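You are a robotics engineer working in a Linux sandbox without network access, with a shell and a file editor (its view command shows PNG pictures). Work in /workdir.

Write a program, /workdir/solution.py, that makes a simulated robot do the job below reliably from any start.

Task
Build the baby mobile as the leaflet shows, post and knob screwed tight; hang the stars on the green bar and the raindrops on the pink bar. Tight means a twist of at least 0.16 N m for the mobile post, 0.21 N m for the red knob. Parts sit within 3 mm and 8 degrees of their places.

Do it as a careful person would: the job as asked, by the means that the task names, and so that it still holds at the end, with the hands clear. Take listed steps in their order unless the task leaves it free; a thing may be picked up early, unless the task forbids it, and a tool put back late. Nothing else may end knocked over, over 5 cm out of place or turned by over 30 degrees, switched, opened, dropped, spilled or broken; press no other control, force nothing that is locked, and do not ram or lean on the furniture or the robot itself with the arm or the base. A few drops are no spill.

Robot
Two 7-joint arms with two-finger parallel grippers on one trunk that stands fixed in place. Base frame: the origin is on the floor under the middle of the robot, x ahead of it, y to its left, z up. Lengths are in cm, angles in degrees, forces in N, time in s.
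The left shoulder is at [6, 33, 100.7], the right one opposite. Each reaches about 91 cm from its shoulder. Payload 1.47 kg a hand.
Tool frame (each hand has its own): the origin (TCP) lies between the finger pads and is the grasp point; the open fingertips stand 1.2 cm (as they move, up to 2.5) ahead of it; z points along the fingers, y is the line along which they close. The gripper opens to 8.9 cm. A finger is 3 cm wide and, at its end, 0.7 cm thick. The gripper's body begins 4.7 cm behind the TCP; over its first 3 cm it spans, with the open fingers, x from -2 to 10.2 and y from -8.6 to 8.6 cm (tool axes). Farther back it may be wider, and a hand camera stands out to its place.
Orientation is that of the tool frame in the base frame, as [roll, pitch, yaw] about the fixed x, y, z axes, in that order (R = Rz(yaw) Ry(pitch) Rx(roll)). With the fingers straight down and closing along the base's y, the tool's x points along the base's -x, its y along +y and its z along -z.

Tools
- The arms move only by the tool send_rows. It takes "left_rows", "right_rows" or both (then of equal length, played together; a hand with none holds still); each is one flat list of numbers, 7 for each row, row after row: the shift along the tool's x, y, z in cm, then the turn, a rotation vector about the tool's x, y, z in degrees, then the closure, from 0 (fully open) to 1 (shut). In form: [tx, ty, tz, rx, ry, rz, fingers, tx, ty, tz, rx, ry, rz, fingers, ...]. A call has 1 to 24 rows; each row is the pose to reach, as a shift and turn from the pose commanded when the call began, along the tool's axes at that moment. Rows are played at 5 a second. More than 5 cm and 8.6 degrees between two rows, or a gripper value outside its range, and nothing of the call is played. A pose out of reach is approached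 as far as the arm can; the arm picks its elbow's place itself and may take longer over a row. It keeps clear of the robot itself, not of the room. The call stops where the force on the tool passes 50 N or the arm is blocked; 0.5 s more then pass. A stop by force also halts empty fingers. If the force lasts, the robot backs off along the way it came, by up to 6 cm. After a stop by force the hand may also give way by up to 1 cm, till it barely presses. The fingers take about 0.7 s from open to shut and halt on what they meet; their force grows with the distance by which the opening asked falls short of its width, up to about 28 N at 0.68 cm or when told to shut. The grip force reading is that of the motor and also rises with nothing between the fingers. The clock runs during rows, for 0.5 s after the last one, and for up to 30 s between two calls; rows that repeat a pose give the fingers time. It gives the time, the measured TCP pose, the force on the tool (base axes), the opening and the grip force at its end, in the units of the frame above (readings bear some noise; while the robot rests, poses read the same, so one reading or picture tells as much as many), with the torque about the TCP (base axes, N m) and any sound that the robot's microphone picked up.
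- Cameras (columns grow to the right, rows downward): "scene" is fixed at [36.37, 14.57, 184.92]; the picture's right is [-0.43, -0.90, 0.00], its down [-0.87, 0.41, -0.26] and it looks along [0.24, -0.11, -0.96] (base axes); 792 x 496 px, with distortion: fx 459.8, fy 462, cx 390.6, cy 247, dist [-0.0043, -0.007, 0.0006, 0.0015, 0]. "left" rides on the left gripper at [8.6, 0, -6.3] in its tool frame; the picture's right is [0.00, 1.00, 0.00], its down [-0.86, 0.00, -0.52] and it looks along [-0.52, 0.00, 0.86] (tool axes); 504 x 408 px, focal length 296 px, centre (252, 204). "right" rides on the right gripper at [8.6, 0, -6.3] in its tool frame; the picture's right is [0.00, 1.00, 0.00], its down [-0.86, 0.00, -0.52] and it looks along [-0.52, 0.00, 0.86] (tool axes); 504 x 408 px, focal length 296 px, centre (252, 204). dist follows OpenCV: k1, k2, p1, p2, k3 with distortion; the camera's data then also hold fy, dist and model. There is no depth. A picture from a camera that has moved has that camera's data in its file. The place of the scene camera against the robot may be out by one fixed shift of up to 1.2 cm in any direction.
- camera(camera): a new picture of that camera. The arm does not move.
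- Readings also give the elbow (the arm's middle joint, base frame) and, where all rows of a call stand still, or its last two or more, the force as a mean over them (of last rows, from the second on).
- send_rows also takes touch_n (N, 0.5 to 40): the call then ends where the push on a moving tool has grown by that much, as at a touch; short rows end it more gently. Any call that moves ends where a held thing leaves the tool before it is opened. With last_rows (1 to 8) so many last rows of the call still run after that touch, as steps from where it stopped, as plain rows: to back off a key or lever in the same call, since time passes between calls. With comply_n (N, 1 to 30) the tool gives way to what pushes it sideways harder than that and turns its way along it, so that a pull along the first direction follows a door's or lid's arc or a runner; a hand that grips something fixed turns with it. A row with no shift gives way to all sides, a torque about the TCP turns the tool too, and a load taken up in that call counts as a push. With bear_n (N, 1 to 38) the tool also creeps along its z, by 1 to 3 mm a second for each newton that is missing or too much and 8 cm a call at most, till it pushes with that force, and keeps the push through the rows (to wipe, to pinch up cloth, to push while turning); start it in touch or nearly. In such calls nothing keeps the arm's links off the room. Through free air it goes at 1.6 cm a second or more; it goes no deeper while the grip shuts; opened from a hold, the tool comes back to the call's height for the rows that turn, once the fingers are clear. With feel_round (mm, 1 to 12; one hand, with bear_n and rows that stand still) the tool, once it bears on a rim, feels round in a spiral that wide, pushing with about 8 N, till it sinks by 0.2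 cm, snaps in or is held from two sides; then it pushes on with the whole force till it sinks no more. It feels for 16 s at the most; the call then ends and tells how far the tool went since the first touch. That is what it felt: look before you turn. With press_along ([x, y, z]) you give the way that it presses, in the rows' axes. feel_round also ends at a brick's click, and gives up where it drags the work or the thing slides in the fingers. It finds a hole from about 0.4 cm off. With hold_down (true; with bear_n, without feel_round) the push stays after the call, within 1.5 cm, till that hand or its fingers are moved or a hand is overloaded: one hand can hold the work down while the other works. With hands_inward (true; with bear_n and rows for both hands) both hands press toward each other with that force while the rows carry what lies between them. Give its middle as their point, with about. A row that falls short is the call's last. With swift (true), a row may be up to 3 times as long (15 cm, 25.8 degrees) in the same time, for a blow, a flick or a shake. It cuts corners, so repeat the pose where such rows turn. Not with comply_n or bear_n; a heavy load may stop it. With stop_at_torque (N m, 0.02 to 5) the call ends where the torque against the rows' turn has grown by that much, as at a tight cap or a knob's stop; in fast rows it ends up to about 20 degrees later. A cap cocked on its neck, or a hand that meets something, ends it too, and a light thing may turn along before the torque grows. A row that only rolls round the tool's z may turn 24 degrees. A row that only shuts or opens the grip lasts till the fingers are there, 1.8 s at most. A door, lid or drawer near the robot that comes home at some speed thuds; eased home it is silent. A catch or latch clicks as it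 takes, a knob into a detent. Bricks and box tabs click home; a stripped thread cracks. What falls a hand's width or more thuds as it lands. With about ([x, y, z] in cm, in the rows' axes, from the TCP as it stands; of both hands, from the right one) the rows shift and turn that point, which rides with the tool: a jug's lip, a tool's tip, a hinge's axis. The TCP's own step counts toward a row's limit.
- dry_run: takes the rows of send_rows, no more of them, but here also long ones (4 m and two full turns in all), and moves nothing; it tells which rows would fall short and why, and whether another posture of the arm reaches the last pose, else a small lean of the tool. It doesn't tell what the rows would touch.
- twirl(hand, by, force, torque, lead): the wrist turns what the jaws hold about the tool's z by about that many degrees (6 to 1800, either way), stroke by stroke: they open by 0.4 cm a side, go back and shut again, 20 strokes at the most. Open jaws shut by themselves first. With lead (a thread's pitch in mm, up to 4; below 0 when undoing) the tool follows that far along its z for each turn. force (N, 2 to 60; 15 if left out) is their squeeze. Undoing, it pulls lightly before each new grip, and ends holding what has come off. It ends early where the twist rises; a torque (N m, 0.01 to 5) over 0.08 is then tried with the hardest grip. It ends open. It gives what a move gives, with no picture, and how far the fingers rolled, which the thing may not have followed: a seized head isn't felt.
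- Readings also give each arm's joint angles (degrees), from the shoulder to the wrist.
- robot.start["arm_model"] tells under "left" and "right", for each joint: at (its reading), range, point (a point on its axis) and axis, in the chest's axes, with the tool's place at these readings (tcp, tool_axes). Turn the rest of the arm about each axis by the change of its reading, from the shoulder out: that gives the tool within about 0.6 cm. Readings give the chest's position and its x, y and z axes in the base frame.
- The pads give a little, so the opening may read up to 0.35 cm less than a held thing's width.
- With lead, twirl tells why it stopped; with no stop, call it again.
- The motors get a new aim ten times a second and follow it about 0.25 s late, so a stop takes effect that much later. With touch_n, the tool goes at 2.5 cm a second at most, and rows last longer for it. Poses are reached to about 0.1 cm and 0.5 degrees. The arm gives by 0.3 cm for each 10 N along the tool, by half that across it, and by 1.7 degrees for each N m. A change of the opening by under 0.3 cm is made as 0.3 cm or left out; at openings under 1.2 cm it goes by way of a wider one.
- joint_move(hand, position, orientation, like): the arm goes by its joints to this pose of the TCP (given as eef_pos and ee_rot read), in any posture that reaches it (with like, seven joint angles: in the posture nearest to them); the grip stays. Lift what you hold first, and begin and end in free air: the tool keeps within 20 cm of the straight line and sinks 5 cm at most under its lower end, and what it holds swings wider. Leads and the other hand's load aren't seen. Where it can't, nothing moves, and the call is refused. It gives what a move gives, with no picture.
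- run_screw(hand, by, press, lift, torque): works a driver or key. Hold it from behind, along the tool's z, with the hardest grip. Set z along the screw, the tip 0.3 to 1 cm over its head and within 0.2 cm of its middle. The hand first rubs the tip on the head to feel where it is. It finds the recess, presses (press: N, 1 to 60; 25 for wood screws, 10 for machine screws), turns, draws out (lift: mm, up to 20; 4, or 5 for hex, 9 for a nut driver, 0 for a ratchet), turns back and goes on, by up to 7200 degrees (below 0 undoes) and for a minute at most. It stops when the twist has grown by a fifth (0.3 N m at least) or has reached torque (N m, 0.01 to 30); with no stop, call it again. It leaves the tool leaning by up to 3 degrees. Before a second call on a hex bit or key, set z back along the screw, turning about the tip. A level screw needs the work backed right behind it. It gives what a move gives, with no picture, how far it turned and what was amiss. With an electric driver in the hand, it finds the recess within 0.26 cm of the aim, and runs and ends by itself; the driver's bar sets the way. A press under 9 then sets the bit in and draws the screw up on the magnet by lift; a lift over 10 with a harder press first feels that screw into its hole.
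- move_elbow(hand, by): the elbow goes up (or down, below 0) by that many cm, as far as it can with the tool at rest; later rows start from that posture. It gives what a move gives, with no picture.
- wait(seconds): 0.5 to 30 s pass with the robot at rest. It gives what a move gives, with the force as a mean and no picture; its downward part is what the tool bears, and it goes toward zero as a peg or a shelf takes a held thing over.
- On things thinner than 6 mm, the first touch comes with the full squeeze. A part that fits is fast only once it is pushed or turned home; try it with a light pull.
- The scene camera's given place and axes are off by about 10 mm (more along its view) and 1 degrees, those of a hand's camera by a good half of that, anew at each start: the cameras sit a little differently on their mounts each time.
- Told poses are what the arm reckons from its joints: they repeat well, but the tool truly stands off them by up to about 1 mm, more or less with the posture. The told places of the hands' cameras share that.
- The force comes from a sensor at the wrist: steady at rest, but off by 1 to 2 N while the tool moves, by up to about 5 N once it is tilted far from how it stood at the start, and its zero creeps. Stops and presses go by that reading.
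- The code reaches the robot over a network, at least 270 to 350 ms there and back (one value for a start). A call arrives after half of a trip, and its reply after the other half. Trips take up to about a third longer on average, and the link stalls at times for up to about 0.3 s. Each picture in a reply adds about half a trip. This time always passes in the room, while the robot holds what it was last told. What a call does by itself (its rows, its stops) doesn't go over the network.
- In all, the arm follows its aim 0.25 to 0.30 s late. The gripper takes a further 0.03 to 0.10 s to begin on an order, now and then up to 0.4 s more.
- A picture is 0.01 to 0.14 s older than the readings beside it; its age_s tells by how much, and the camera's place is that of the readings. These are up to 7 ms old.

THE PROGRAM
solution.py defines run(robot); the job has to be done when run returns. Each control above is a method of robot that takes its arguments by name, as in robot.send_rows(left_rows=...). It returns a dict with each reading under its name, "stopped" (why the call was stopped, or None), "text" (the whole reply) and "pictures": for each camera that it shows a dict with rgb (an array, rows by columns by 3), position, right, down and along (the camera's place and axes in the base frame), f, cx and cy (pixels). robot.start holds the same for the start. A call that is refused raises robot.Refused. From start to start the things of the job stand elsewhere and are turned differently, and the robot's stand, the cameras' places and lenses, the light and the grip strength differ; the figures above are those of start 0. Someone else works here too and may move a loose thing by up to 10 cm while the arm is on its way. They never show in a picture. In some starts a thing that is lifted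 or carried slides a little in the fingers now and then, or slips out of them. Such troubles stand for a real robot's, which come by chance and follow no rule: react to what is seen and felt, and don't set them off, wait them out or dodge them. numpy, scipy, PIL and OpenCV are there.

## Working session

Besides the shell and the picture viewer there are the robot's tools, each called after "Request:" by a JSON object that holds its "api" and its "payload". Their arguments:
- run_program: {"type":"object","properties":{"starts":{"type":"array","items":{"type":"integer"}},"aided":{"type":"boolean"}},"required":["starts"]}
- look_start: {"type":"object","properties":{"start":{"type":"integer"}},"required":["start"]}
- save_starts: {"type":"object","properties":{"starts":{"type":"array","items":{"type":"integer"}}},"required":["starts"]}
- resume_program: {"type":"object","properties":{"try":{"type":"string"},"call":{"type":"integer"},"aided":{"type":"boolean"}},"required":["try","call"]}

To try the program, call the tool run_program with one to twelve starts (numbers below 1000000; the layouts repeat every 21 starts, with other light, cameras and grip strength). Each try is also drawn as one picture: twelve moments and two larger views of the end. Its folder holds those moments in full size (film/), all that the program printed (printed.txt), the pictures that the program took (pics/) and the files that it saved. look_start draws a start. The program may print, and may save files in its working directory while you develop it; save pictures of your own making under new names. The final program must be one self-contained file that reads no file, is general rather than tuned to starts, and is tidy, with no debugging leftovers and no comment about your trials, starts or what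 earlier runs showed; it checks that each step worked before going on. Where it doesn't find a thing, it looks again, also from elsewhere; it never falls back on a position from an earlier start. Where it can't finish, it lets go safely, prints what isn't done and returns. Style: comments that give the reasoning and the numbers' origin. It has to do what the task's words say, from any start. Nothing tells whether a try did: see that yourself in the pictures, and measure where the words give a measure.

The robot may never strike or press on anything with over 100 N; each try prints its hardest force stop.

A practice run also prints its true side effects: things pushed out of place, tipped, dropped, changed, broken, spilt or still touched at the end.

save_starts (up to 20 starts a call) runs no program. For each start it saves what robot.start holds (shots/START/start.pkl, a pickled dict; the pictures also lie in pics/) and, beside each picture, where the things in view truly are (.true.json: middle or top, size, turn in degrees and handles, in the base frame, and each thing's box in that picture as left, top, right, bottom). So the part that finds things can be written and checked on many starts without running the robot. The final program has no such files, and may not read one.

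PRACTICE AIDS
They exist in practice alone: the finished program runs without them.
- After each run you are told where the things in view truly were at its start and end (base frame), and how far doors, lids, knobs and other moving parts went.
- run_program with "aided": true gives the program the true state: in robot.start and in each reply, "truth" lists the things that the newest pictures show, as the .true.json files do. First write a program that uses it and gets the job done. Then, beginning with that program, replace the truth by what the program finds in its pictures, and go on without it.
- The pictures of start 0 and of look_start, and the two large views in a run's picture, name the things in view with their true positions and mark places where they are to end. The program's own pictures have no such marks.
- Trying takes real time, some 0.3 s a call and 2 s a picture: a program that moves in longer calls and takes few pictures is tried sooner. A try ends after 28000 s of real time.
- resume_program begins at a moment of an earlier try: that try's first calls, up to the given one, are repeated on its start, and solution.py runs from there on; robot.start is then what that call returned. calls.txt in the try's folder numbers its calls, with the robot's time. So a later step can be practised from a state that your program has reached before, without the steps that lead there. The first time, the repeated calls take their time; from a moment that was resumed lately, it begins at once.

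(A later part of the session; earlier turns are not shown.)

View /workdir/w/scenes0.jpg

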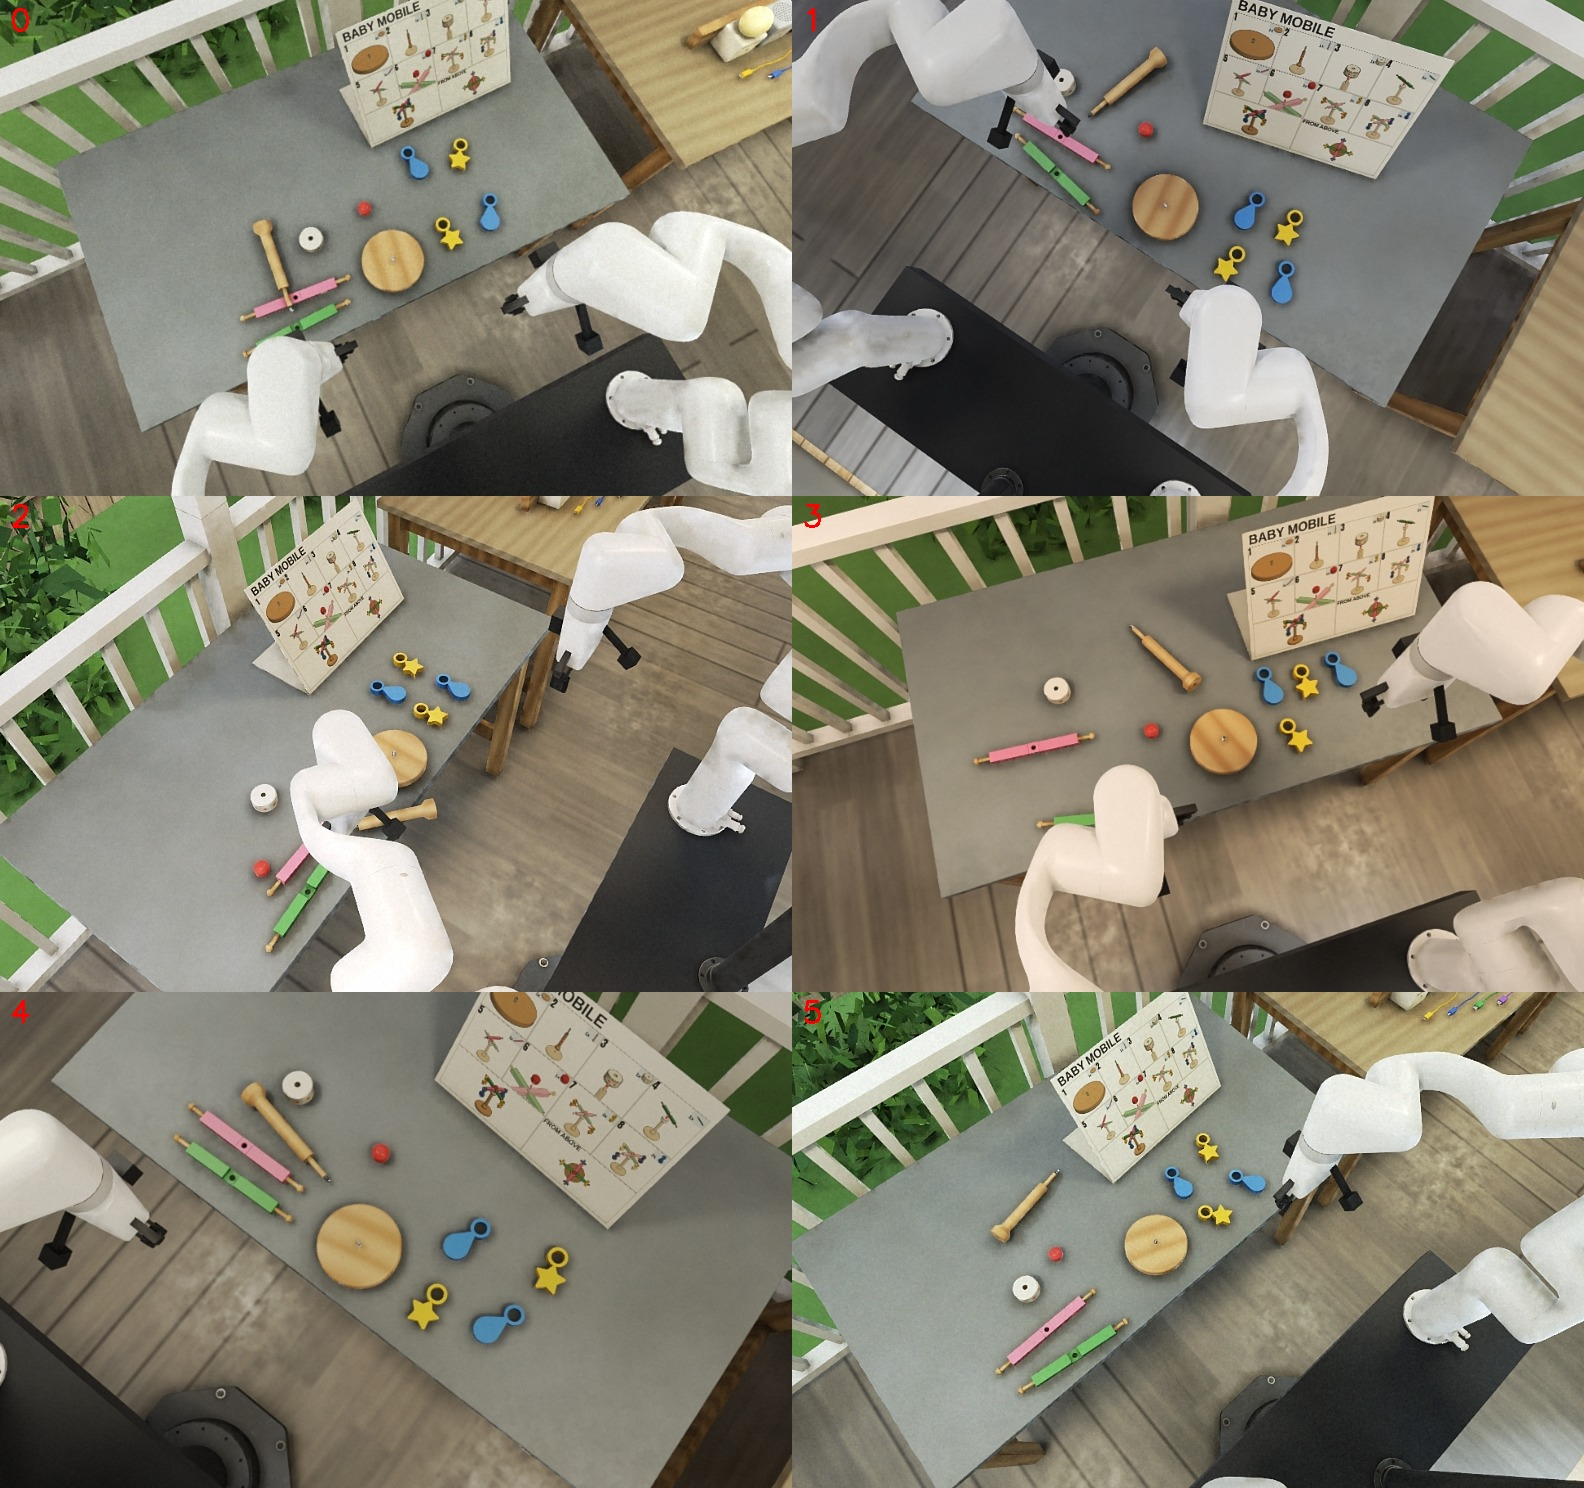

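View /workdir/w/scenes1.jpg

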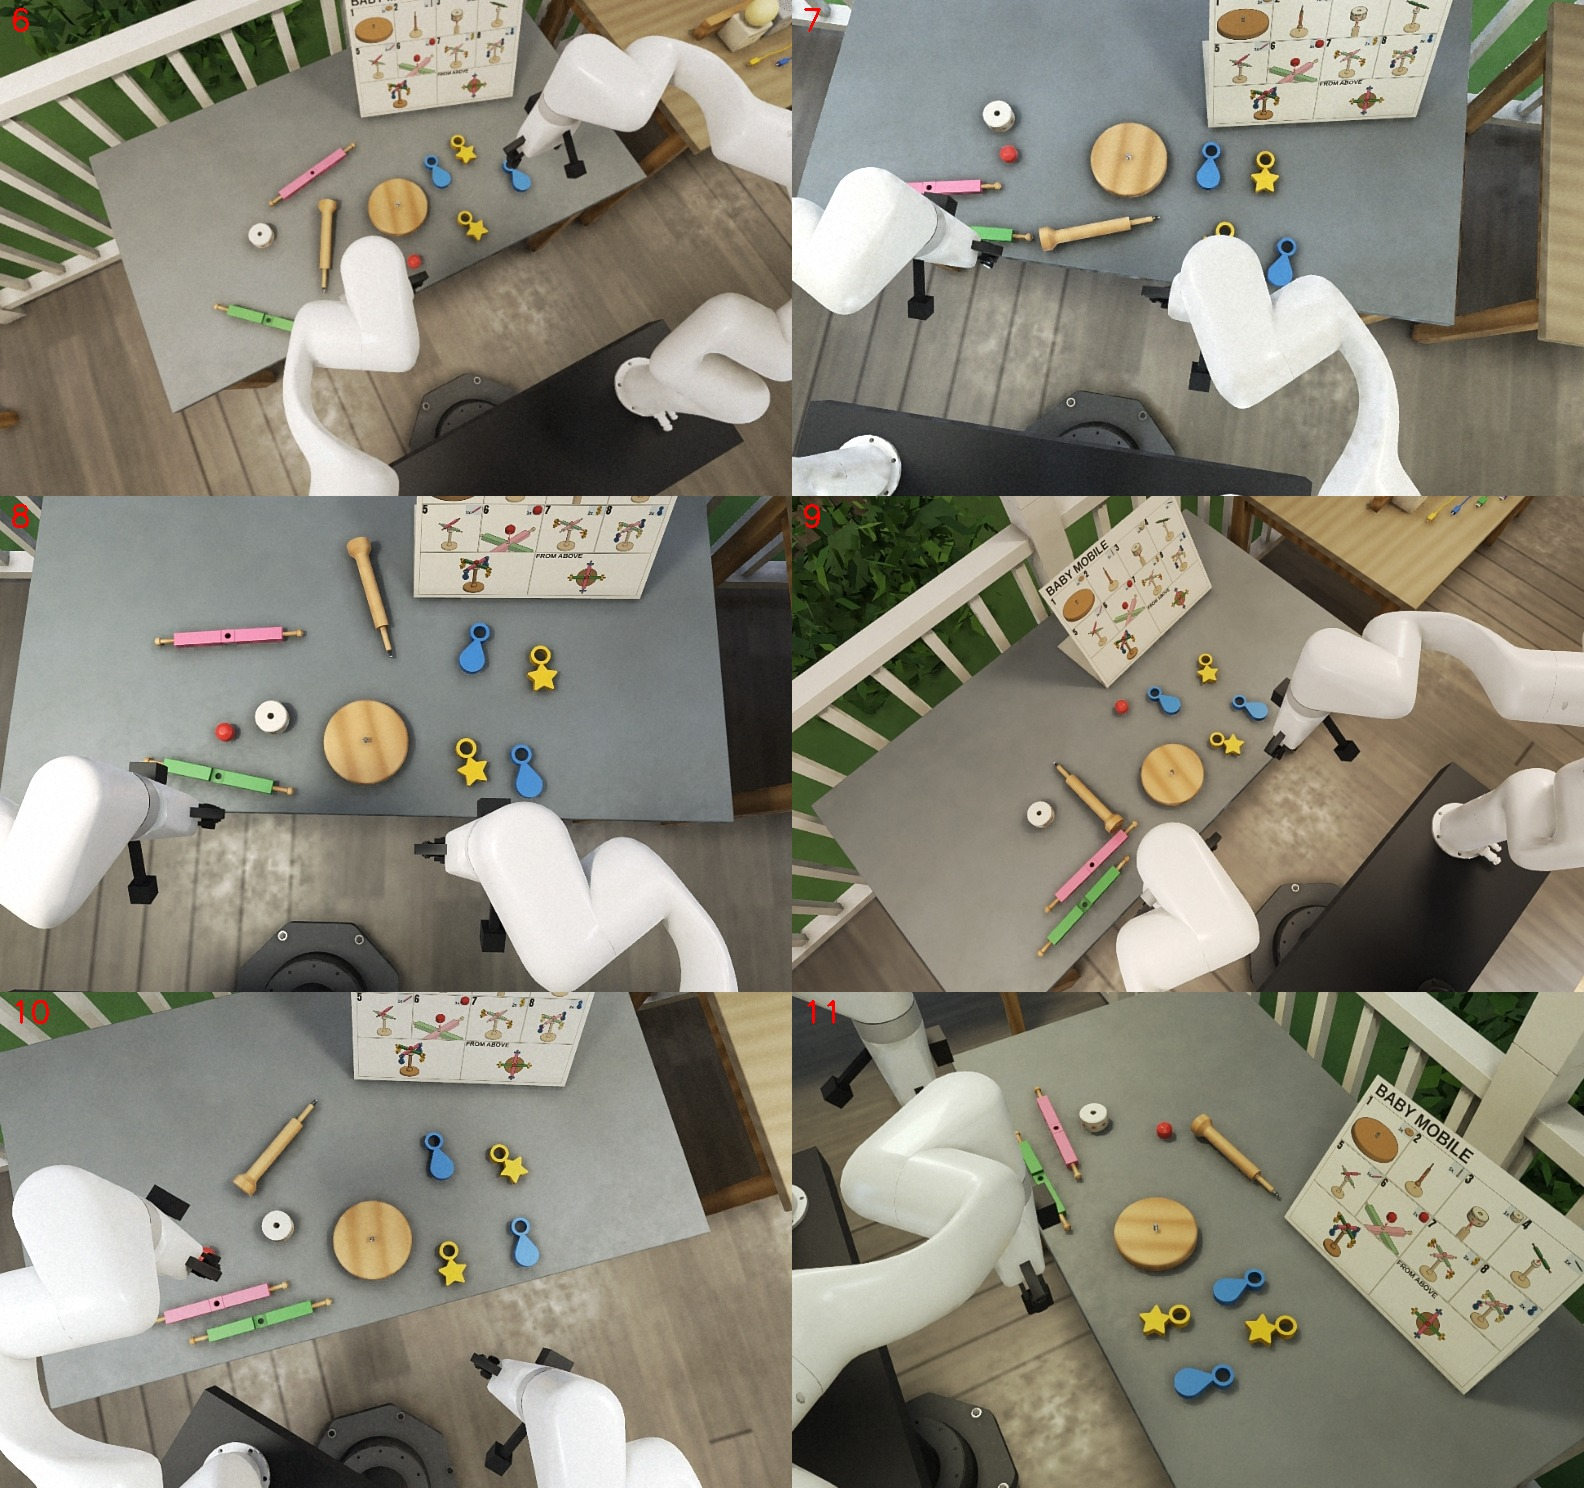

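View /workdir/w/scenes2.jpg

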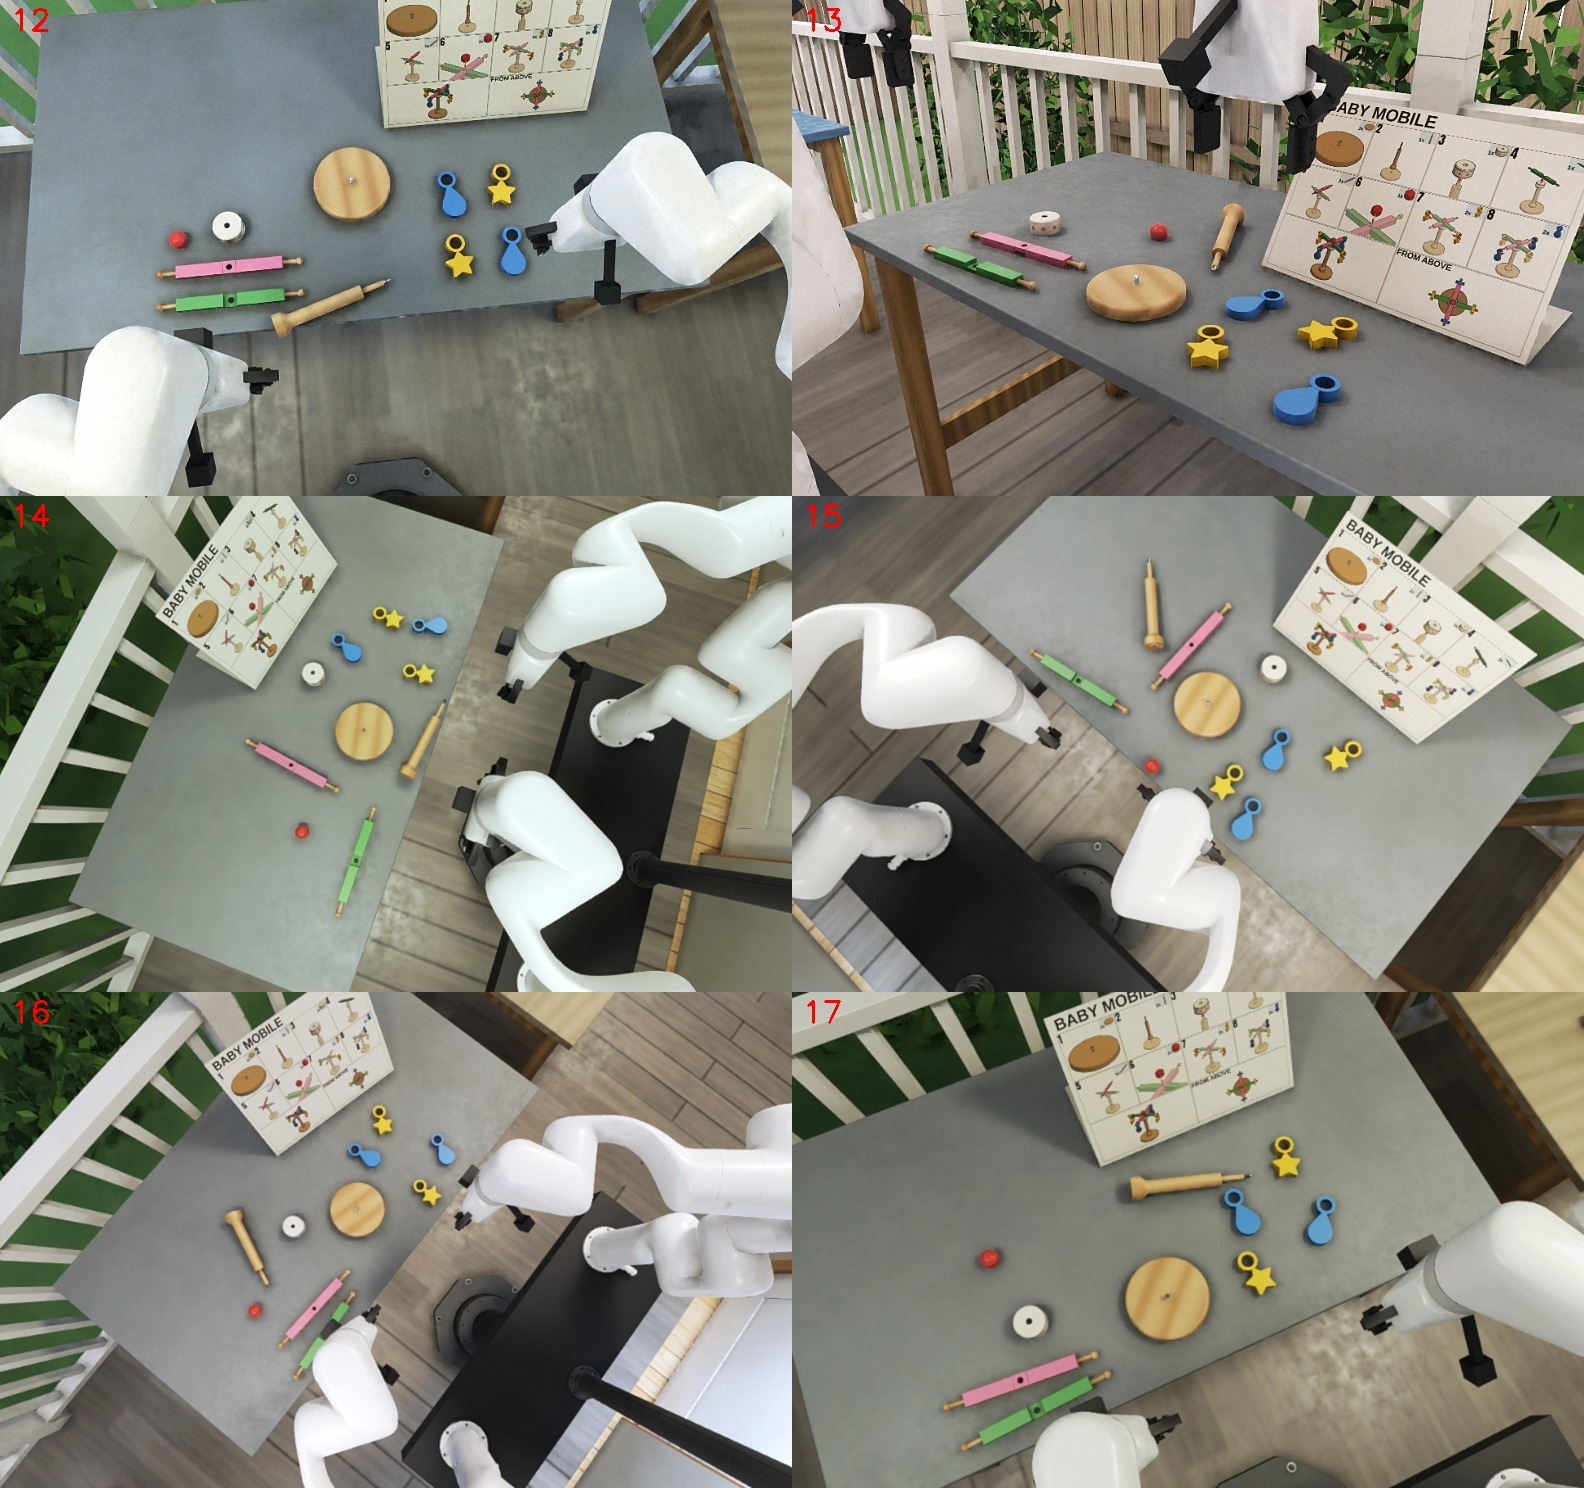

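View /workdir/w/scenes3.jpg

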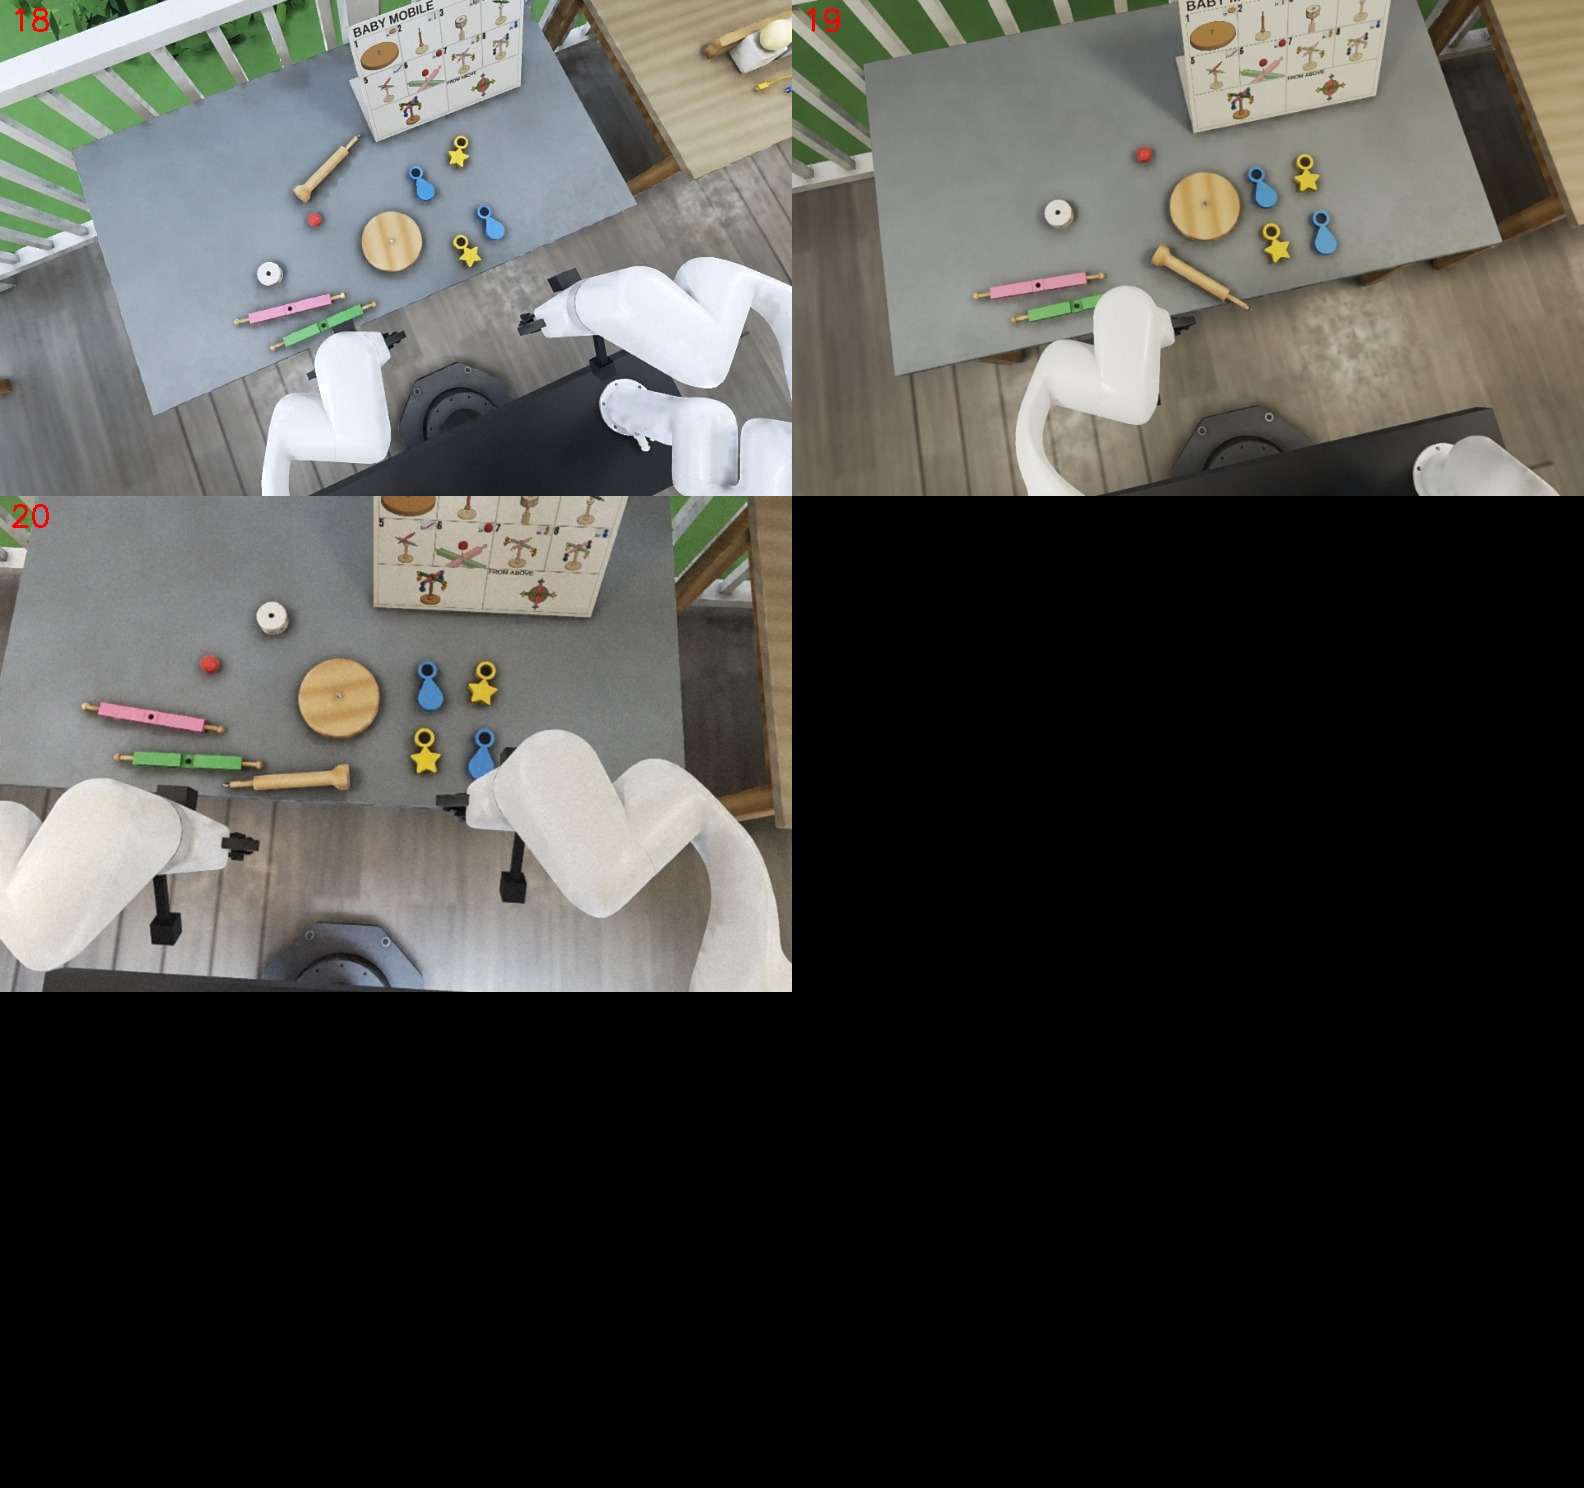

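```bash
cd /workdir && sed -n 91,400p w/summary.txt | cut -c1-100 | sed 's/\[[0-9.]*, [0-9.]*, [0-9.]*\] \(-\?[0-9.]*\) \([0-9]*\) \[.*/\1 \2/' | tr -s ' ' 
```

```text
8 [45.46, 8.52, 98.7] [41.72, -32.07, 102.8] [-180.0, 0.0, 179.9] [-0.01, -0.01, 100.69] [ 40.5 -21
 mobile foot [60.7, -15.6, 75.9] -160.0 0
 mobile drum [64.7, 1.3, 75.5] -19.0 0
 green cross bar [54.2, 10.4, 74.8] -101.0 0
 pink cross bar [79.9, 10.4, 74.8] 95.0 0
 wooden star [57.6, -34.0, 74.8] -72.0 90
 wooden star [74.8, -47.0, 74.8] -85.0 90
 wooden raindrop [56.1, -43.6, 74.8] -76.0 90
 wooden raindrop [78.5, -35.0, 74.8] -105.0 90
 mobile post [87.4, -16.3, 75.6] -163.0 94
 red knob [62.0, 9.7, 75.4] 134.0 0
9 [41.02, 21.53, 107.61] [44.81, -11.46, 104.19] [-180.0, 0.0, -179.9] [-0.01, -0.0, 100.71] [ 33.63
 mobile foot [62.3, 3.4, 75.9] 175.0 0
 mobile drum [77.3, 31.8, 75.5] -176.0 0
 green cross bar [55.1, 37.7, 74.8] 93.0 0
 pink cross bar [60.2, 31.0, 74.8] -90.0 0
 wooden star [58.5, -11.5, 74.8] -67.0 90
 wooden star [76.2, -23.3, 74.8] -127.0 90
 wooden raindrop [60.8, -22.8, 74.8] -74.0 90
 wooden raindrop [77.9, -9.1, 74.8] -83.0 90
 mobile post [73.6, 21.3, 75.6] 0.0 94
 red knob [84.1, -0.2, 75.4] 27.0 0
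10 [39.17, 51.37, 109.27] [46.18, 2.87, 100.68] [180.0, 0.0, 180.0] [0.0, -0.0, 100.69] [ 44.89 24.
 mobile foot [56.0, 33.2, 75.9] -139.0 0
 mobile drum [49.1, 50.2, 75.5] 175.0 0
 green cross bar [32.3, 43.7, 74.8] -44.0 0
 pink cross bar [31.0, 52.5, 74.8] -44.0 0
 wooden star [59.7, 18.1, 74.8] -49.0 90
 wooden star [82.2, 18.2, 74.8] -19.0 90
 wooden raindrop [70.2, 8.2, 74.8] -48.0 90
 wooden raindrop [76.6, 30.5, 74.8] -44.0 90
 mobile post [63.1, 58.4, 75.6] -7.0 94
 red knob [37.4, 59.1, 75.4] -72.0 0
11 [38.44, 7.39, 105.56] [40.76, -21.99, 103.87] [180.0, 0.0, -180.0] [0.01, -0.03, 100.71] [ 37.37 
 mobile foot [65.9, -6.5, 75.9] -28.0 0
 mobile drum [68.2, 24.9, 75.5] 176.0 0
 green cross bar [52.6, 15.8, 74.8] 90.0 0
 pink cross bar [60.2, 25.9, 74.8] -95.0 0
 wooden star [59.2, -22.4, 74.8] -105.0 90
 wooden star [73.5, -32.4, 74.8] -111.0 90
 wooden raindrop [59.5, -34.6, 74.8] -108.0 90
 wooden raindrop [73.3, -23.0, 74.8] -94.0 90
 mobile post [88.0, 1.3, 75.6] -79.0 94
 red knob [79.3, 15.0, 75.4] -119.0 0
12 [41.6, 20.23, 107.0] [57.02, -29.75, 101.82] [180.0, -0.1, -180.0] [0.01, 0.01, 100.69] [ 37.42 
 mobile foot [79.6, 1.6, 75.9] 10.0 0
 mobile drum [72.9, 25.8, 75.5] -157.0 0
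 green cross bar [59.0, 26.0, 74.8] -90.0 0
 pink cross bar [65.2, 26.0, 74.8] -90.0 0
 wooden star [63.1, -17.3, 74.8] -84.0 90
 wooden star [76.6, -27.7, 74.8] -98.0 90
 wooden raindrop [63.1, -27.7, 74.8] -95.0 90
 wooden raindrop [75.6, -17.5, 74.8] -81.0 90
 mobile post [56.4, 7.0, 75.6] -73.0 94
 red knob [71.5, 35.5, 75.4] -136.0 0
13 [38.93, 4.15, 108.9] [47.13, -44.78, 106.0] [-180.0, 0.0, -180.0] [-0.01, -0.02, 100.71] [ 1.07 
 mobile foot [63.3, -14.4, 75.9] 73.0 0
 mobile drum [72.0, 17.5, 75.5] -160.0 0
 green cross bar [53.6, 12.9, 74.8] -85.0 0
 pink cross bar [62.9, 12.1, 74.8] -83.0 0
 wooden star [58.5, -31.9, 74.8] -60.0 90
 wooden star [71.6, -42.5, 74.8] -115.0 90
 wooden raindrop [57.0, -47.5, 74.8] -100.0 90
 wooden raindrop [71.9, -30.3, 74.8] -111.0 90
 mobile post [86.9, -13.7, 75.6] -153.0 94
 red knob [82.7, -1.8, 75.4] -42.0 0
14 [38.95, 3.78, 109.14] [39.85, -23.55, 105.85] [180.0, -0.1, -180.0] [-0.02, -0.0, 100.7] [ 53.4 
 mobile foot [66.3, -8.8, 75.9] -73.0 0
 mobile drum [84.1, -18.5, 75.5] 48.0 0
 green cross bar [57.0, 22.0, 74.8] -89.0 0
 pink cross bar [80.7, 5.7, 74.8] -8.0 0
 wooden star [58.2, -28.3, 74.8] -83.0 90
 wooden star [71.2, -40.5, 74.8] -95.0 90
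 wooden raindrop [59.8, -42.0, 74.8] -71.0 90
 wooden raindrop [78.7, -28.6, 74.8] -113.0 90
 mobile post [50.7, -12.8, 75.6] -98.0 94
 red knob [71.9, 20.1, 75.4] 97.0 0
15 [41.49, 20.52, 104.02] [45.35, -9.36, 100.95] [180.0, 0.0, 180.0] [0.01, 0.02, 100.69] [ 45.56 -1
 mobile foot [68.9, 4.7, 75.9] -166.0 0
 mobile drum [85.0, -1.2, 75.5] -41.0 0
 green cross bar [53.6, 30.7, 74.8] -81.0 0
 pink cross bar [77.1, 16.7, 74.8] 0.0 0
 wooden star [58.9, -10.1, 74.8] -90.0 90
 wooden star [80.3, -25.4, 74.8] -108.0 90
 wooden raindrop [55.5, -18.5, 74.8] -75.0 90
 wooden raindrop [71.4, -13.7, 74.8] -71.0 90
 mobile post [78.9, 30.9, 75.6] 46.0 94
 red knob [50.3, 4.6, 75.4] 79.0 0
16 [47.22, 25.05, 99.19] [44.52, -12.77, 100.83] [-179.8, 0.1, -179.8] [0.0, 0.01, 100.7] [ 50.3 1
 mobile foot [67.2, 1.5, 75.9] -100.0 0
 mobile drum [77.8, 16.1, 75.5] -112.0 0
 green cross bar [52.9, 33.4, 74.8] -86.0 0
 pink cross bar [59.4, 29.7, 74.8] -94.0 0
 wooden star [55.2, -14.5, 74.8] -92.0 90
 wooden star [77.9, -22.9, 74.8] -124.0 90
 wooden raindrop [59.2, -27.0, 74.8] -113.0 90
 wooden raindrop [75.4, -11.9, 74.8] -79.0 90
 mobile post [82.7, 28.5, 75.6] 156.0 94
 red knob [71.5, 40.1, 75.4] 167.0 0
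17 [41.52, 20.53, 103.99] [42.05, -19.41, 106.96] [180.0, 0.0, -179.9] [0.01, -0.0, 100.68] [ 40.8 
 mobile foot [61.4, 5.4, 75.9] 139.0 0
 mobile drum [67.3, 29.1, 75.5] 143.0 0
 green cross bar [53.0, 33.4, 74.8] -87.0 0
 pink cross bar [58.7, 34.2, 74.8] -95.0 0
 wooden star [59.3, -11.0, 74.8] -80.0 90
 wooden star [77.2, -26.5, 74.8] -109.0 90
 wooden raindrop [63.0, -26.8, 74.8] -130.0 90
 wooden raindrop [70.7, -13.8, 74.8] -87.0 90
 mobile post [79.8, -7.7, 75.6] -106.0 94
 red knob [81.4, 32.0, 75.4] 67.0 0
18 [42.66, 17.94, 102.22] [36.18, -14.89, 108.82] [180.0, 0.0, 180.0] [0.0, 0.01, 100.7] [ 42.8 11
 mobile foot [63.8, 2.1, 75.9] -5.0 0
 mobile drum [68.1, 32.7, 75.5] 36.0 0
 green cross bar [51.6, 25.4, 74.8] 90.0 0
 pink cross bar [58.4, 31.3, 74.8] -99.0 0
 wooden star [54.5, -14.0, 74.8] -80.0 90
 wooden star [78.7, -23.3, 74.8] -127.0 90
 wooden raindrop [58.6, -22.5, 74.8] -84.0 90
 wooden raindrop [74.8, -10.8, 74.8] -86.0 90
 mobile post [88.4, 8.8, 75.6] -64.0 94
 red knob [76.5, 17.7, 75.4] 135.0 0
19 [42.74, 17.76, 100.41] [35.62, -59.95, 108.57] [-180.0, 0.0, -180.0] [0.0, -0.0, 100.67] [ 34.13 
 mobile foot [69.0, 0.5, 75.9] 179.0 0
 mobile drum [73.9, 31.2, 75.5] 25.0 0
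 green cross bar [54.0, 31.0, 74.8] -90.0 0
 pink cross bar [59.8, 38.0, 74.8] 87.0 0
 wooden star [58.1, -12.3, 74.8] -84.0 90
 wooden star [71.6, -22.7, 74.8] -98.0 90
 wooden raindrop [58.1, -22.7, 74.8] -95.0 90
 wooden raindrop [70.6, -12.5, 74.8] -81.0 90
 mobile post [53.2, 4.4, 75.6] -133.0 94
 red knob [83.3, 10.8, 75.4] 24.0 0
20 [37.6, 10.92, 109.02] [43.89, -25.8, 107.76] [-180.0, 0.0, -180.0] [-0.01, -0.01, 100.69] [ 33.85
 mobile foot [67.3, -0.8, 75.9] -72.0 0
 mobile drum [82.4, 13.1, 75.5] -160.0 0
 green cross bar [54.0, 26.0, 74.8] -90.0 0
 pink cross bar [61.8, 33.8, 74.8] 83.0 0
 wooden star [58.1, -17.3, 74.8] -84.0 90
 wooden star [71.6, -27.7, 74.8] -98.0 90
 wooden raindrop [58.1, -27.7, 74.8] -95.0 90
 wooden raindrop [70.6, -17.5, 74.8] -81.0 90
 mobile post [51.2, 7.7, 75.6] 96.0 94
 red knob [72.6, 24.2, 75.4] 80.0 0
```

```bash
cd /workdir && cat > w/base.py <<'EOF'
import math, time, pickle, os
import numpy as np, cv2
from scipy.spatial.transform import Rotation as Rot
np.set_printoptions(precision=2, suppress=True, linewidth=160)
def unit(v):
    v=np.asarray(v,float); return v/np.linalg.norm(v)
def rotv(axis,deg): return Rot.from_rotvec(unit(axis)*math.radians(deg)).as_matrix()
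def frame(z,x):
    z=unit(z); x=np.asarray(x,float); x=unit(x-z*(x@z)); return np.column_stack([x,np.cross(z,x),z])
DOWN=frame([0,0,-1],[-1,0,0])
CAMP=np.array([8.6,0,-6.3]); CAMR=np.column_stack([[0,1,0],[-0.855,0,-0.519],[-0.519,0,0.855]])
class Arm:
    def __init__(s,robot,side):
        s.r=robot; s.side=side; s.grip=0.0; s.last=robot.start; s.sync(robot.start)
    def sync(s,rep):
        s.p,s.R=s.meas(rep)
    def meas(s,rep=None):
        rep=rep or s.last
        return np.array(rep[s.side+'_eef_pos'],float), Rot.from_euler('xyz',rep[s.side+'_ee_rot'],degrees=True).as_matrix()
    def rows(s,poses,grip=None):
        out=[]
        for p,R in poses:
            out+=list(s.R.T@(p-s.p))+list(Rot.from_matrix(s.R.T@R).as_rotvec(degrees=True))+[s.grip if grip is None else grip]
        return [float(v) for v in out]
    def play(s,poses,**kw):
        rep=s.r.send_rows(**{s.side+'_rows':s.rows(poses)},**kw)
        s.last=rep
        if rep['stopped'] or kw: s.sync(rep)
        else: s.p,s.R=poses[-1]
        return rep
    def go(s,p=None,R=None,step=4.0,dstep=8.0,**kw):
        p=s.p if p is None else np.asarray(p,float); R=s.R if R is None else R
        rv=Rot.from_matrix(s.R.T@R).as_rotvec()
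        n=max(1,math.ceil(np.linalg.norm(p-s.p)/step),math.ceil(math.degrees(np.linalg.norm(rv))/dstep))
        P=[(s.p+(p-s.p)*k/n, s.R@Rot.from_rotvec(rv*k/n).as_matrix()) for k in range(1,n+1)]
        for i in range(0,n,24):
            rep=s.play(P[i:i+24],**kw)
            if rep['stopped']: print('STOP',rep['stopped']); break
        return rep
    def fingers(s,g,n=1):
        s.grip=g; return s.play([(s.p,s.R)]*n)
    def view(s,target,along,dist,down):
        C=frame(along,np.cross(down,along)); R=C@CAMR.T
        R=Rot.from_matrix(R).as_matrix()
        return np.asarray(target)-unit(along)*dist-R@CAMP, R
def snap(robot,cam,name):
    rep=robot.camera(camera=cam); p=rep['pictures'][cam]
    cv2.imwrite(name+'.png',p['rgb'][:,:,::-1]); pickle.dump(rep,open(name+'.pkl','wb'))
    return rep
def brief(rep):
    print({k:v for k,v in rep.items() if k not in('pictures','truth','arm_model','text')})
EOF
cat > w/e1.py <<'EOF'
def run(robot):
    print(os.getcwd(), [a for a in dir(robot) if not a.startswith('_')])
    print(robot.start.get('truth'))
    L=Arm(robot,'left'); R=Arm(robot,'right')
    rep=R.go([50,-25,105]); print(rep['text']); print(rep.keys(), list(rep['pictures']))
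    # leaflet
    for i,(y,z,d) in enumerate([(-25,87,38),(-15,92,22),(-35,92,22),(-15,84,22),(-35,84,22)]):
        p,Rm=R.view([96,y,z],[1,0,-0.35],d,[0,0,1])
        print(p,Rm)
        rep=R.go(p,Rm); brief(rep)
        snap(robot,'right',f'leaf{i}')
    R.go([55,-25,105],DOWN)
    snap(robot,'scene','sc')
EOF
cat w/base.py w/e1.py > solution.py; python3 -c "
import json;print(json.load(open('/workdir/shots/20/pics/000_right.true.json')))"; grep -h -o '"name": "leaflet"[^}]*' shots/*/pics/*.true.json | cut -c1-130
```

```text
{'time_s': 0.0, 'things': [{'name': 'mobile foot', 'centre': [67.3, -0.8, 75.9], 'size': [15.0, 15.0, 3.8], 'yaw': -72.0, 'tilt': 0, 'foot_top_z': [74.0, 77.7], 'box': [352, 206, 449, 281]}, {'name': 'mobile drum', 'centre': [82.4, 13.1, 75.5], 'size': [5.6, 5.6, 3.0], 'yaw': -160.0, 'tilt': 0, 'foot_top_z': [74.0, 77.0], 'box': [433, 294, 472, 324]}, {'name': 'green cross bar', 'centre': [54.0, 26.0, 74.8], 'size': [27.6, 2.4, 1.6], 'yaw': -90.0, 'tilt': 0, 'foot_top_z': [74.0, 75.6]}, {'name': 'pink cross bar', 'centre': [61.8, 33.8, 74.8], 'size': [27.6, 2.4, 1.6], 'yaw': 83.0, 'tilt': 0, 'foot_top_z': [74.0, 75.6]}, {'name': 'wooden star', 'centre': [58.1, -17.3, 74.8], 'size': [5.9, 1.6, 8.4], 'yaw': -84.0, 'tilt': 90, 'foot_top_z': [74.0, 75.6], 'box': [287, 172, 324, 224]}, {'name': 'wooden star', 'centre': [71.6, -27.7, 74.8], 'size': [5.9, 1.6, 8.4], 'yaw': -98.0, 'tilt': 90, 'foot_top_z': [74.0, 75.6], 'box': [224, 244, 255, 285]}, {'name': 'wooden raindrop', 'centre': [58.1, -27.7, 74.8], 'size': [4.6, 1.6, 9.5], 'yaw': -95.0, 'tilt': 90, 'foot_top_z': [74.0, 75.6], 'box': [222, 168, 253, 226]}, {'name': 'wooden raindrop', 'centre': [70.6, -17.5, 74.8], 'size': [4.6, 1.6, 9.5], 'yaw': -81.0, 'tilt': 90, 'foot_top_z': [74.0, 75.6], 'box':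 [283, 236, 311, 283]}, {'name': 'mobile post', 'centre': [51.2, 7.7, 75.6], 'size': [4.4, 4.4, 22.8], 'yaw': 96.0, 'tilt': 94, 'foot_top_z': [72.7, 78.5], 'box': [402, 147, 504, 184]}, {'name': 'red knob', 'centre': [72.6, 24.2, 75.4], 'size': [3.2, 3.2, 2.8], 'yaw': 80.0, 'tilt': 0, 'foot_top_z': [74.0, 76.8]}]}
"name": "leaflet", "centre": [88.7, -41.4, 87.3], "size": [42.0, 19.3, 26.5], "yaw": -91.0, "tilt": 0, "foot_top_z": [74.0, 100.5]
"name": "leaflet", "centre": [88.7, -41.4, 87.3], "size": [42.0, 19.3, 26.5], "yaw": -91.0, "tilt": 0, "foot_top_z": [74.0, 100.5]
"name": "leaflet", "centre": [88.7, -41.4, 87.3], "size": [42.0, 19.3, 26.5], "yaw": -91.0, "tilt": 0, "foot_top_z": [74.0, 100.5]
"name": "leaflet", "centre": [99.9, -28.6, 87.3], "size": [42.0, 19.3, 26.5], "yaw": -108.0, "tilt": 0, "foot_top_z": [74.0, 100.5
"name": "leaflet", "centre": [99.9, -28.6, 87.3], "size": [42.0, 19.3, 26.5], "yaw": -108.0, "tilt": 0, "foot_top_z": [74.0, 100.5
"name": "leaflet", "centre": [99.9, -28.6, 87.3], "size": [42.0, 19.3, 26.5], "yaw": -108.0, "tilt": 0, "foot_top_z": [74.0, 100.5
```

```bash
cd /workdir && python3 -c "
import pickle,numpy as np
s=pickle.load(open('shots/20/start.pkl','rb'))['pictures']['scene']
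for u,v in [(374,110),(592,121),(0,288),(690,313)]:
    d=s['along']+s['right']*(u-s['cx'])/s['f']+s['down']*(v-s['cy'])/s['fy']
    print(s['position']+d*(74-s['position'][2])/d[2])
"
```

```text
[85.0406147  -6.43529027 74.        ]
[ 85.1913725  -49.22044927  74.        ]
[46.00641928 60.26077915 74.        ]
[ 48.70528964 -66.66925673  74.        ]
```

```bash
cd /workdir && cat > w/e1.py <<'EOF'
def run(robot):
    print(os.getcwd(), [a for a in dir(robot) if not a.startswith('_')])
    print(robot.start.get('truth'))
    L=Arm(robot,'left'); R=Arm(robot,'right')
    rep=R.go([50,-25,105]); print(rep['text']); print(rep.keys(), list(rep['pictures']))
    # leaflet
    for i,(y,z,d) in enumerate([(-28,87,32),(-17,91,20),(-38,91,20),(-17,84,20),(-38,84,20)]):
        p,Rm=R.view([86+(z-74)*0.3,y,z],[1,0,-0.25],d,[0,0,1])
        print(p,Rm)
        rep=R.go(p,Rm); brief(rep)
        snap(robot,'right',f'leaf{i}')
    R.go([55,-25,105],DOWN)
    snap(robot,'scene','sc')
EOF
cat w/base.py w/e1.py > solution.py
```

```text
(no output)
```

Request:
{"api": "run_program", "payload": {"starts": [20], "aided": true}}

```text
start 20: the program ran to its end; ended at 18 s after 13 calls; force stops 0; side effects: none; picture: runs/003_start20/film.png
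truly, at the start (base frame, cm): mobile foot middle [67.3, -0.8, 75.9], turned -72.0 degrees; mobile drum middle [82.4, 13.1, 75.5], turned -160.0 degrees; green cross bar middle [54.0, 26.0, 74.8], turned -90.0 degrees; pink cross bar middle [61.8, 33.8, 74.8], turned 83.0 degrees; wooden star middle [58.1, -17.3, 74.8], turned -84.0 degrees; wooden star middle [71.6, -27.7, 74.8], turned -98.0 degrees; wooden raindrop middle [58.1, -27.7, 74.8], turned -95.0 degrees; wooden raindrop middle [70.6, -17.5, 74.8], turned -81.0 degrees; mobile post middle [51.2, 7.7, 75.6], turned 96.0 degrees; red knob middle [72.6, 24.2, 75.4], turned 80.0 degrees
truly, at the end (base frame, cm): mobile foot middle [67.3, -0.8, 75.9], turned -72.0 degrees; mobile drum middle [82.4, 13.1, 75.5], turned -160.0 degrees; green cross bar middle [54.0, 26.0, 74.8], turned -90.0 degrees; pink cross bar middle [61.8, 33.8, 74.8], turned 83.0 degrees; wooden star middle [58.1, -17.3, 74.8], turned -84.0 degrees; wooden star middle [71.6, -27.7, 74.8], turned -98.0 degrees; wooden raindrop middle [58.1, -27.7, 74.8], turned -95.0 degrees; wooden raindrop middle [70.6, -17.5, 74.8], turned -81.0 degrees; mobile post middle [51.2, 7.7, 75.6], turned 96.0 degrees; red knob middle [72.6, 24.2, 75.4], turned 80.0 degrees
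ger_force': 0.2, 'left_joint angles': [60.4, -19.4, -20.9, 114.9, -6.8, 83.4, -138.6], 'left_elbow': [5.11, 38.4, 130.02], 'right_eef_pos': [82.24, -37.86, 97.43], 'right_ee_rot': [179.7, 44.7, 179.9], 'right_contact_force': [-0.9, -0.7, -0.4], 'right_torque': [0.08, -0.13, 0.08], 'right_finger_gap': 8.88, 'right_finger_force': 0.0, 'right_joint angles': [129.2, -60.3, -108.5, 82.5, -83.4, 38.5, -142.1], 'right_elbow': [26.49, -50.21, 113.79], "right joints allow a turn about the tool's z of": [360.0, -30.0], 'chest position': [-0.01, -0.01, 100.69], 'chest axes': [[1.0, -0.0001, 0.0], [0.0001, 1.0, -0.0001], [0.0, 0.0001, 1.0]]}
[ 80.14 -17.    90.42] [[-0.71  0.    0.7 ]
 [ 0.    1.    0.  ]
 [-0.7   0.   -0.71]]
{'stopped': None, 't': 11.4, 'left_eef_pos': [37.6, 10.94, 109.02], 'left_ee_rot': [-180.0, 0.0, -180.0], 'left_contact_force': [0.1, 0.7, -0.1], 'left_torque': [-0.11, 0.02, 0.0], 'left_finger_gap': 8.88, 'left_finger_force': 0.2, 'left_joint angles': [60.4, -19.4, -20.9, 114.9, -6.8, 83.4, -138.6], 'left_elbow': [5.11, 38.4, 130.02], 'right_eef_pos': [80.18, -16.98, 90.37], 'right_ee_rot': [179.9, 44.7, 179.9], 'right_contact_force': [-0.9, -0.3, -0.6], 'right_torque': [0.03, -0.16, 0.01], 'right_finger_gap': 8.88, 'right_finger_force': 0.0, 'right_joint angles': [150.9, -59.6, -117.0, 84.7, -98.8, 42.6, -112.2], 'right_elbow': [31.4, -41.82, 113.51], "right joints allow a turn about the tool's z of": [310.0, -60.0], 'chest position': [-0.01, 0.0, 100.69], 'chest axes': [[1.0, 0.0001, 0.0], [-0.0001, 1.0, 0.0], [0.0, 0.0, 1.0]]}
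[ 80.14 -38.    90.42] [[-0.71  0.    0.7 ]
 [ 0.    1.    0.  ]
 [-0.7   0.   -0.71]]
{'stopped': None, 't': 14.2, 'left_eef_pos': [37.6, 10.9, 109.02], 'left_ee_rot': [-180.0, 0.0, -180.0], 'left_contact_force': [0.1, 0.2, -0.2], 'left_torque': [-0.03, 0.02, 0.0], 'left_finger_gap': 8.88, 'left_finger_force': 0.2, 'left_joint angles': [60.4, -19.4, -20.9, 114.9, -6.8, 83.4, -138.6], 'left_elbow': [5.11, 38.4, 130.02], 'right_eef_pos': [80.07, -38.04, 90.41], 'right_ee_rot': [179.8, 44.7, 179.9], 'right_contact_force': [-0.7, -0.5, -1.0], 'right_torque': [0.04, -0.16, 0.03], 'right_finger_gap': 8.88, 'right_finger_force': 0.0, 'right_joint angles': [127.5, -60.4, -115.5, 89.6, -91.6, 30.5, -132.3], 'right_elbow': [25.89, -51.21, 113.19], "right joints allow a turn about the tool's z of": [310.0, -40.0], 'chest position': [-0.01, -0.02, 100.69], 'chest axes': [[1.0, -0.0002, 0.0], [0.0002, 1.0, 0.0], [0.0, 0.0, 1.0]]}
```

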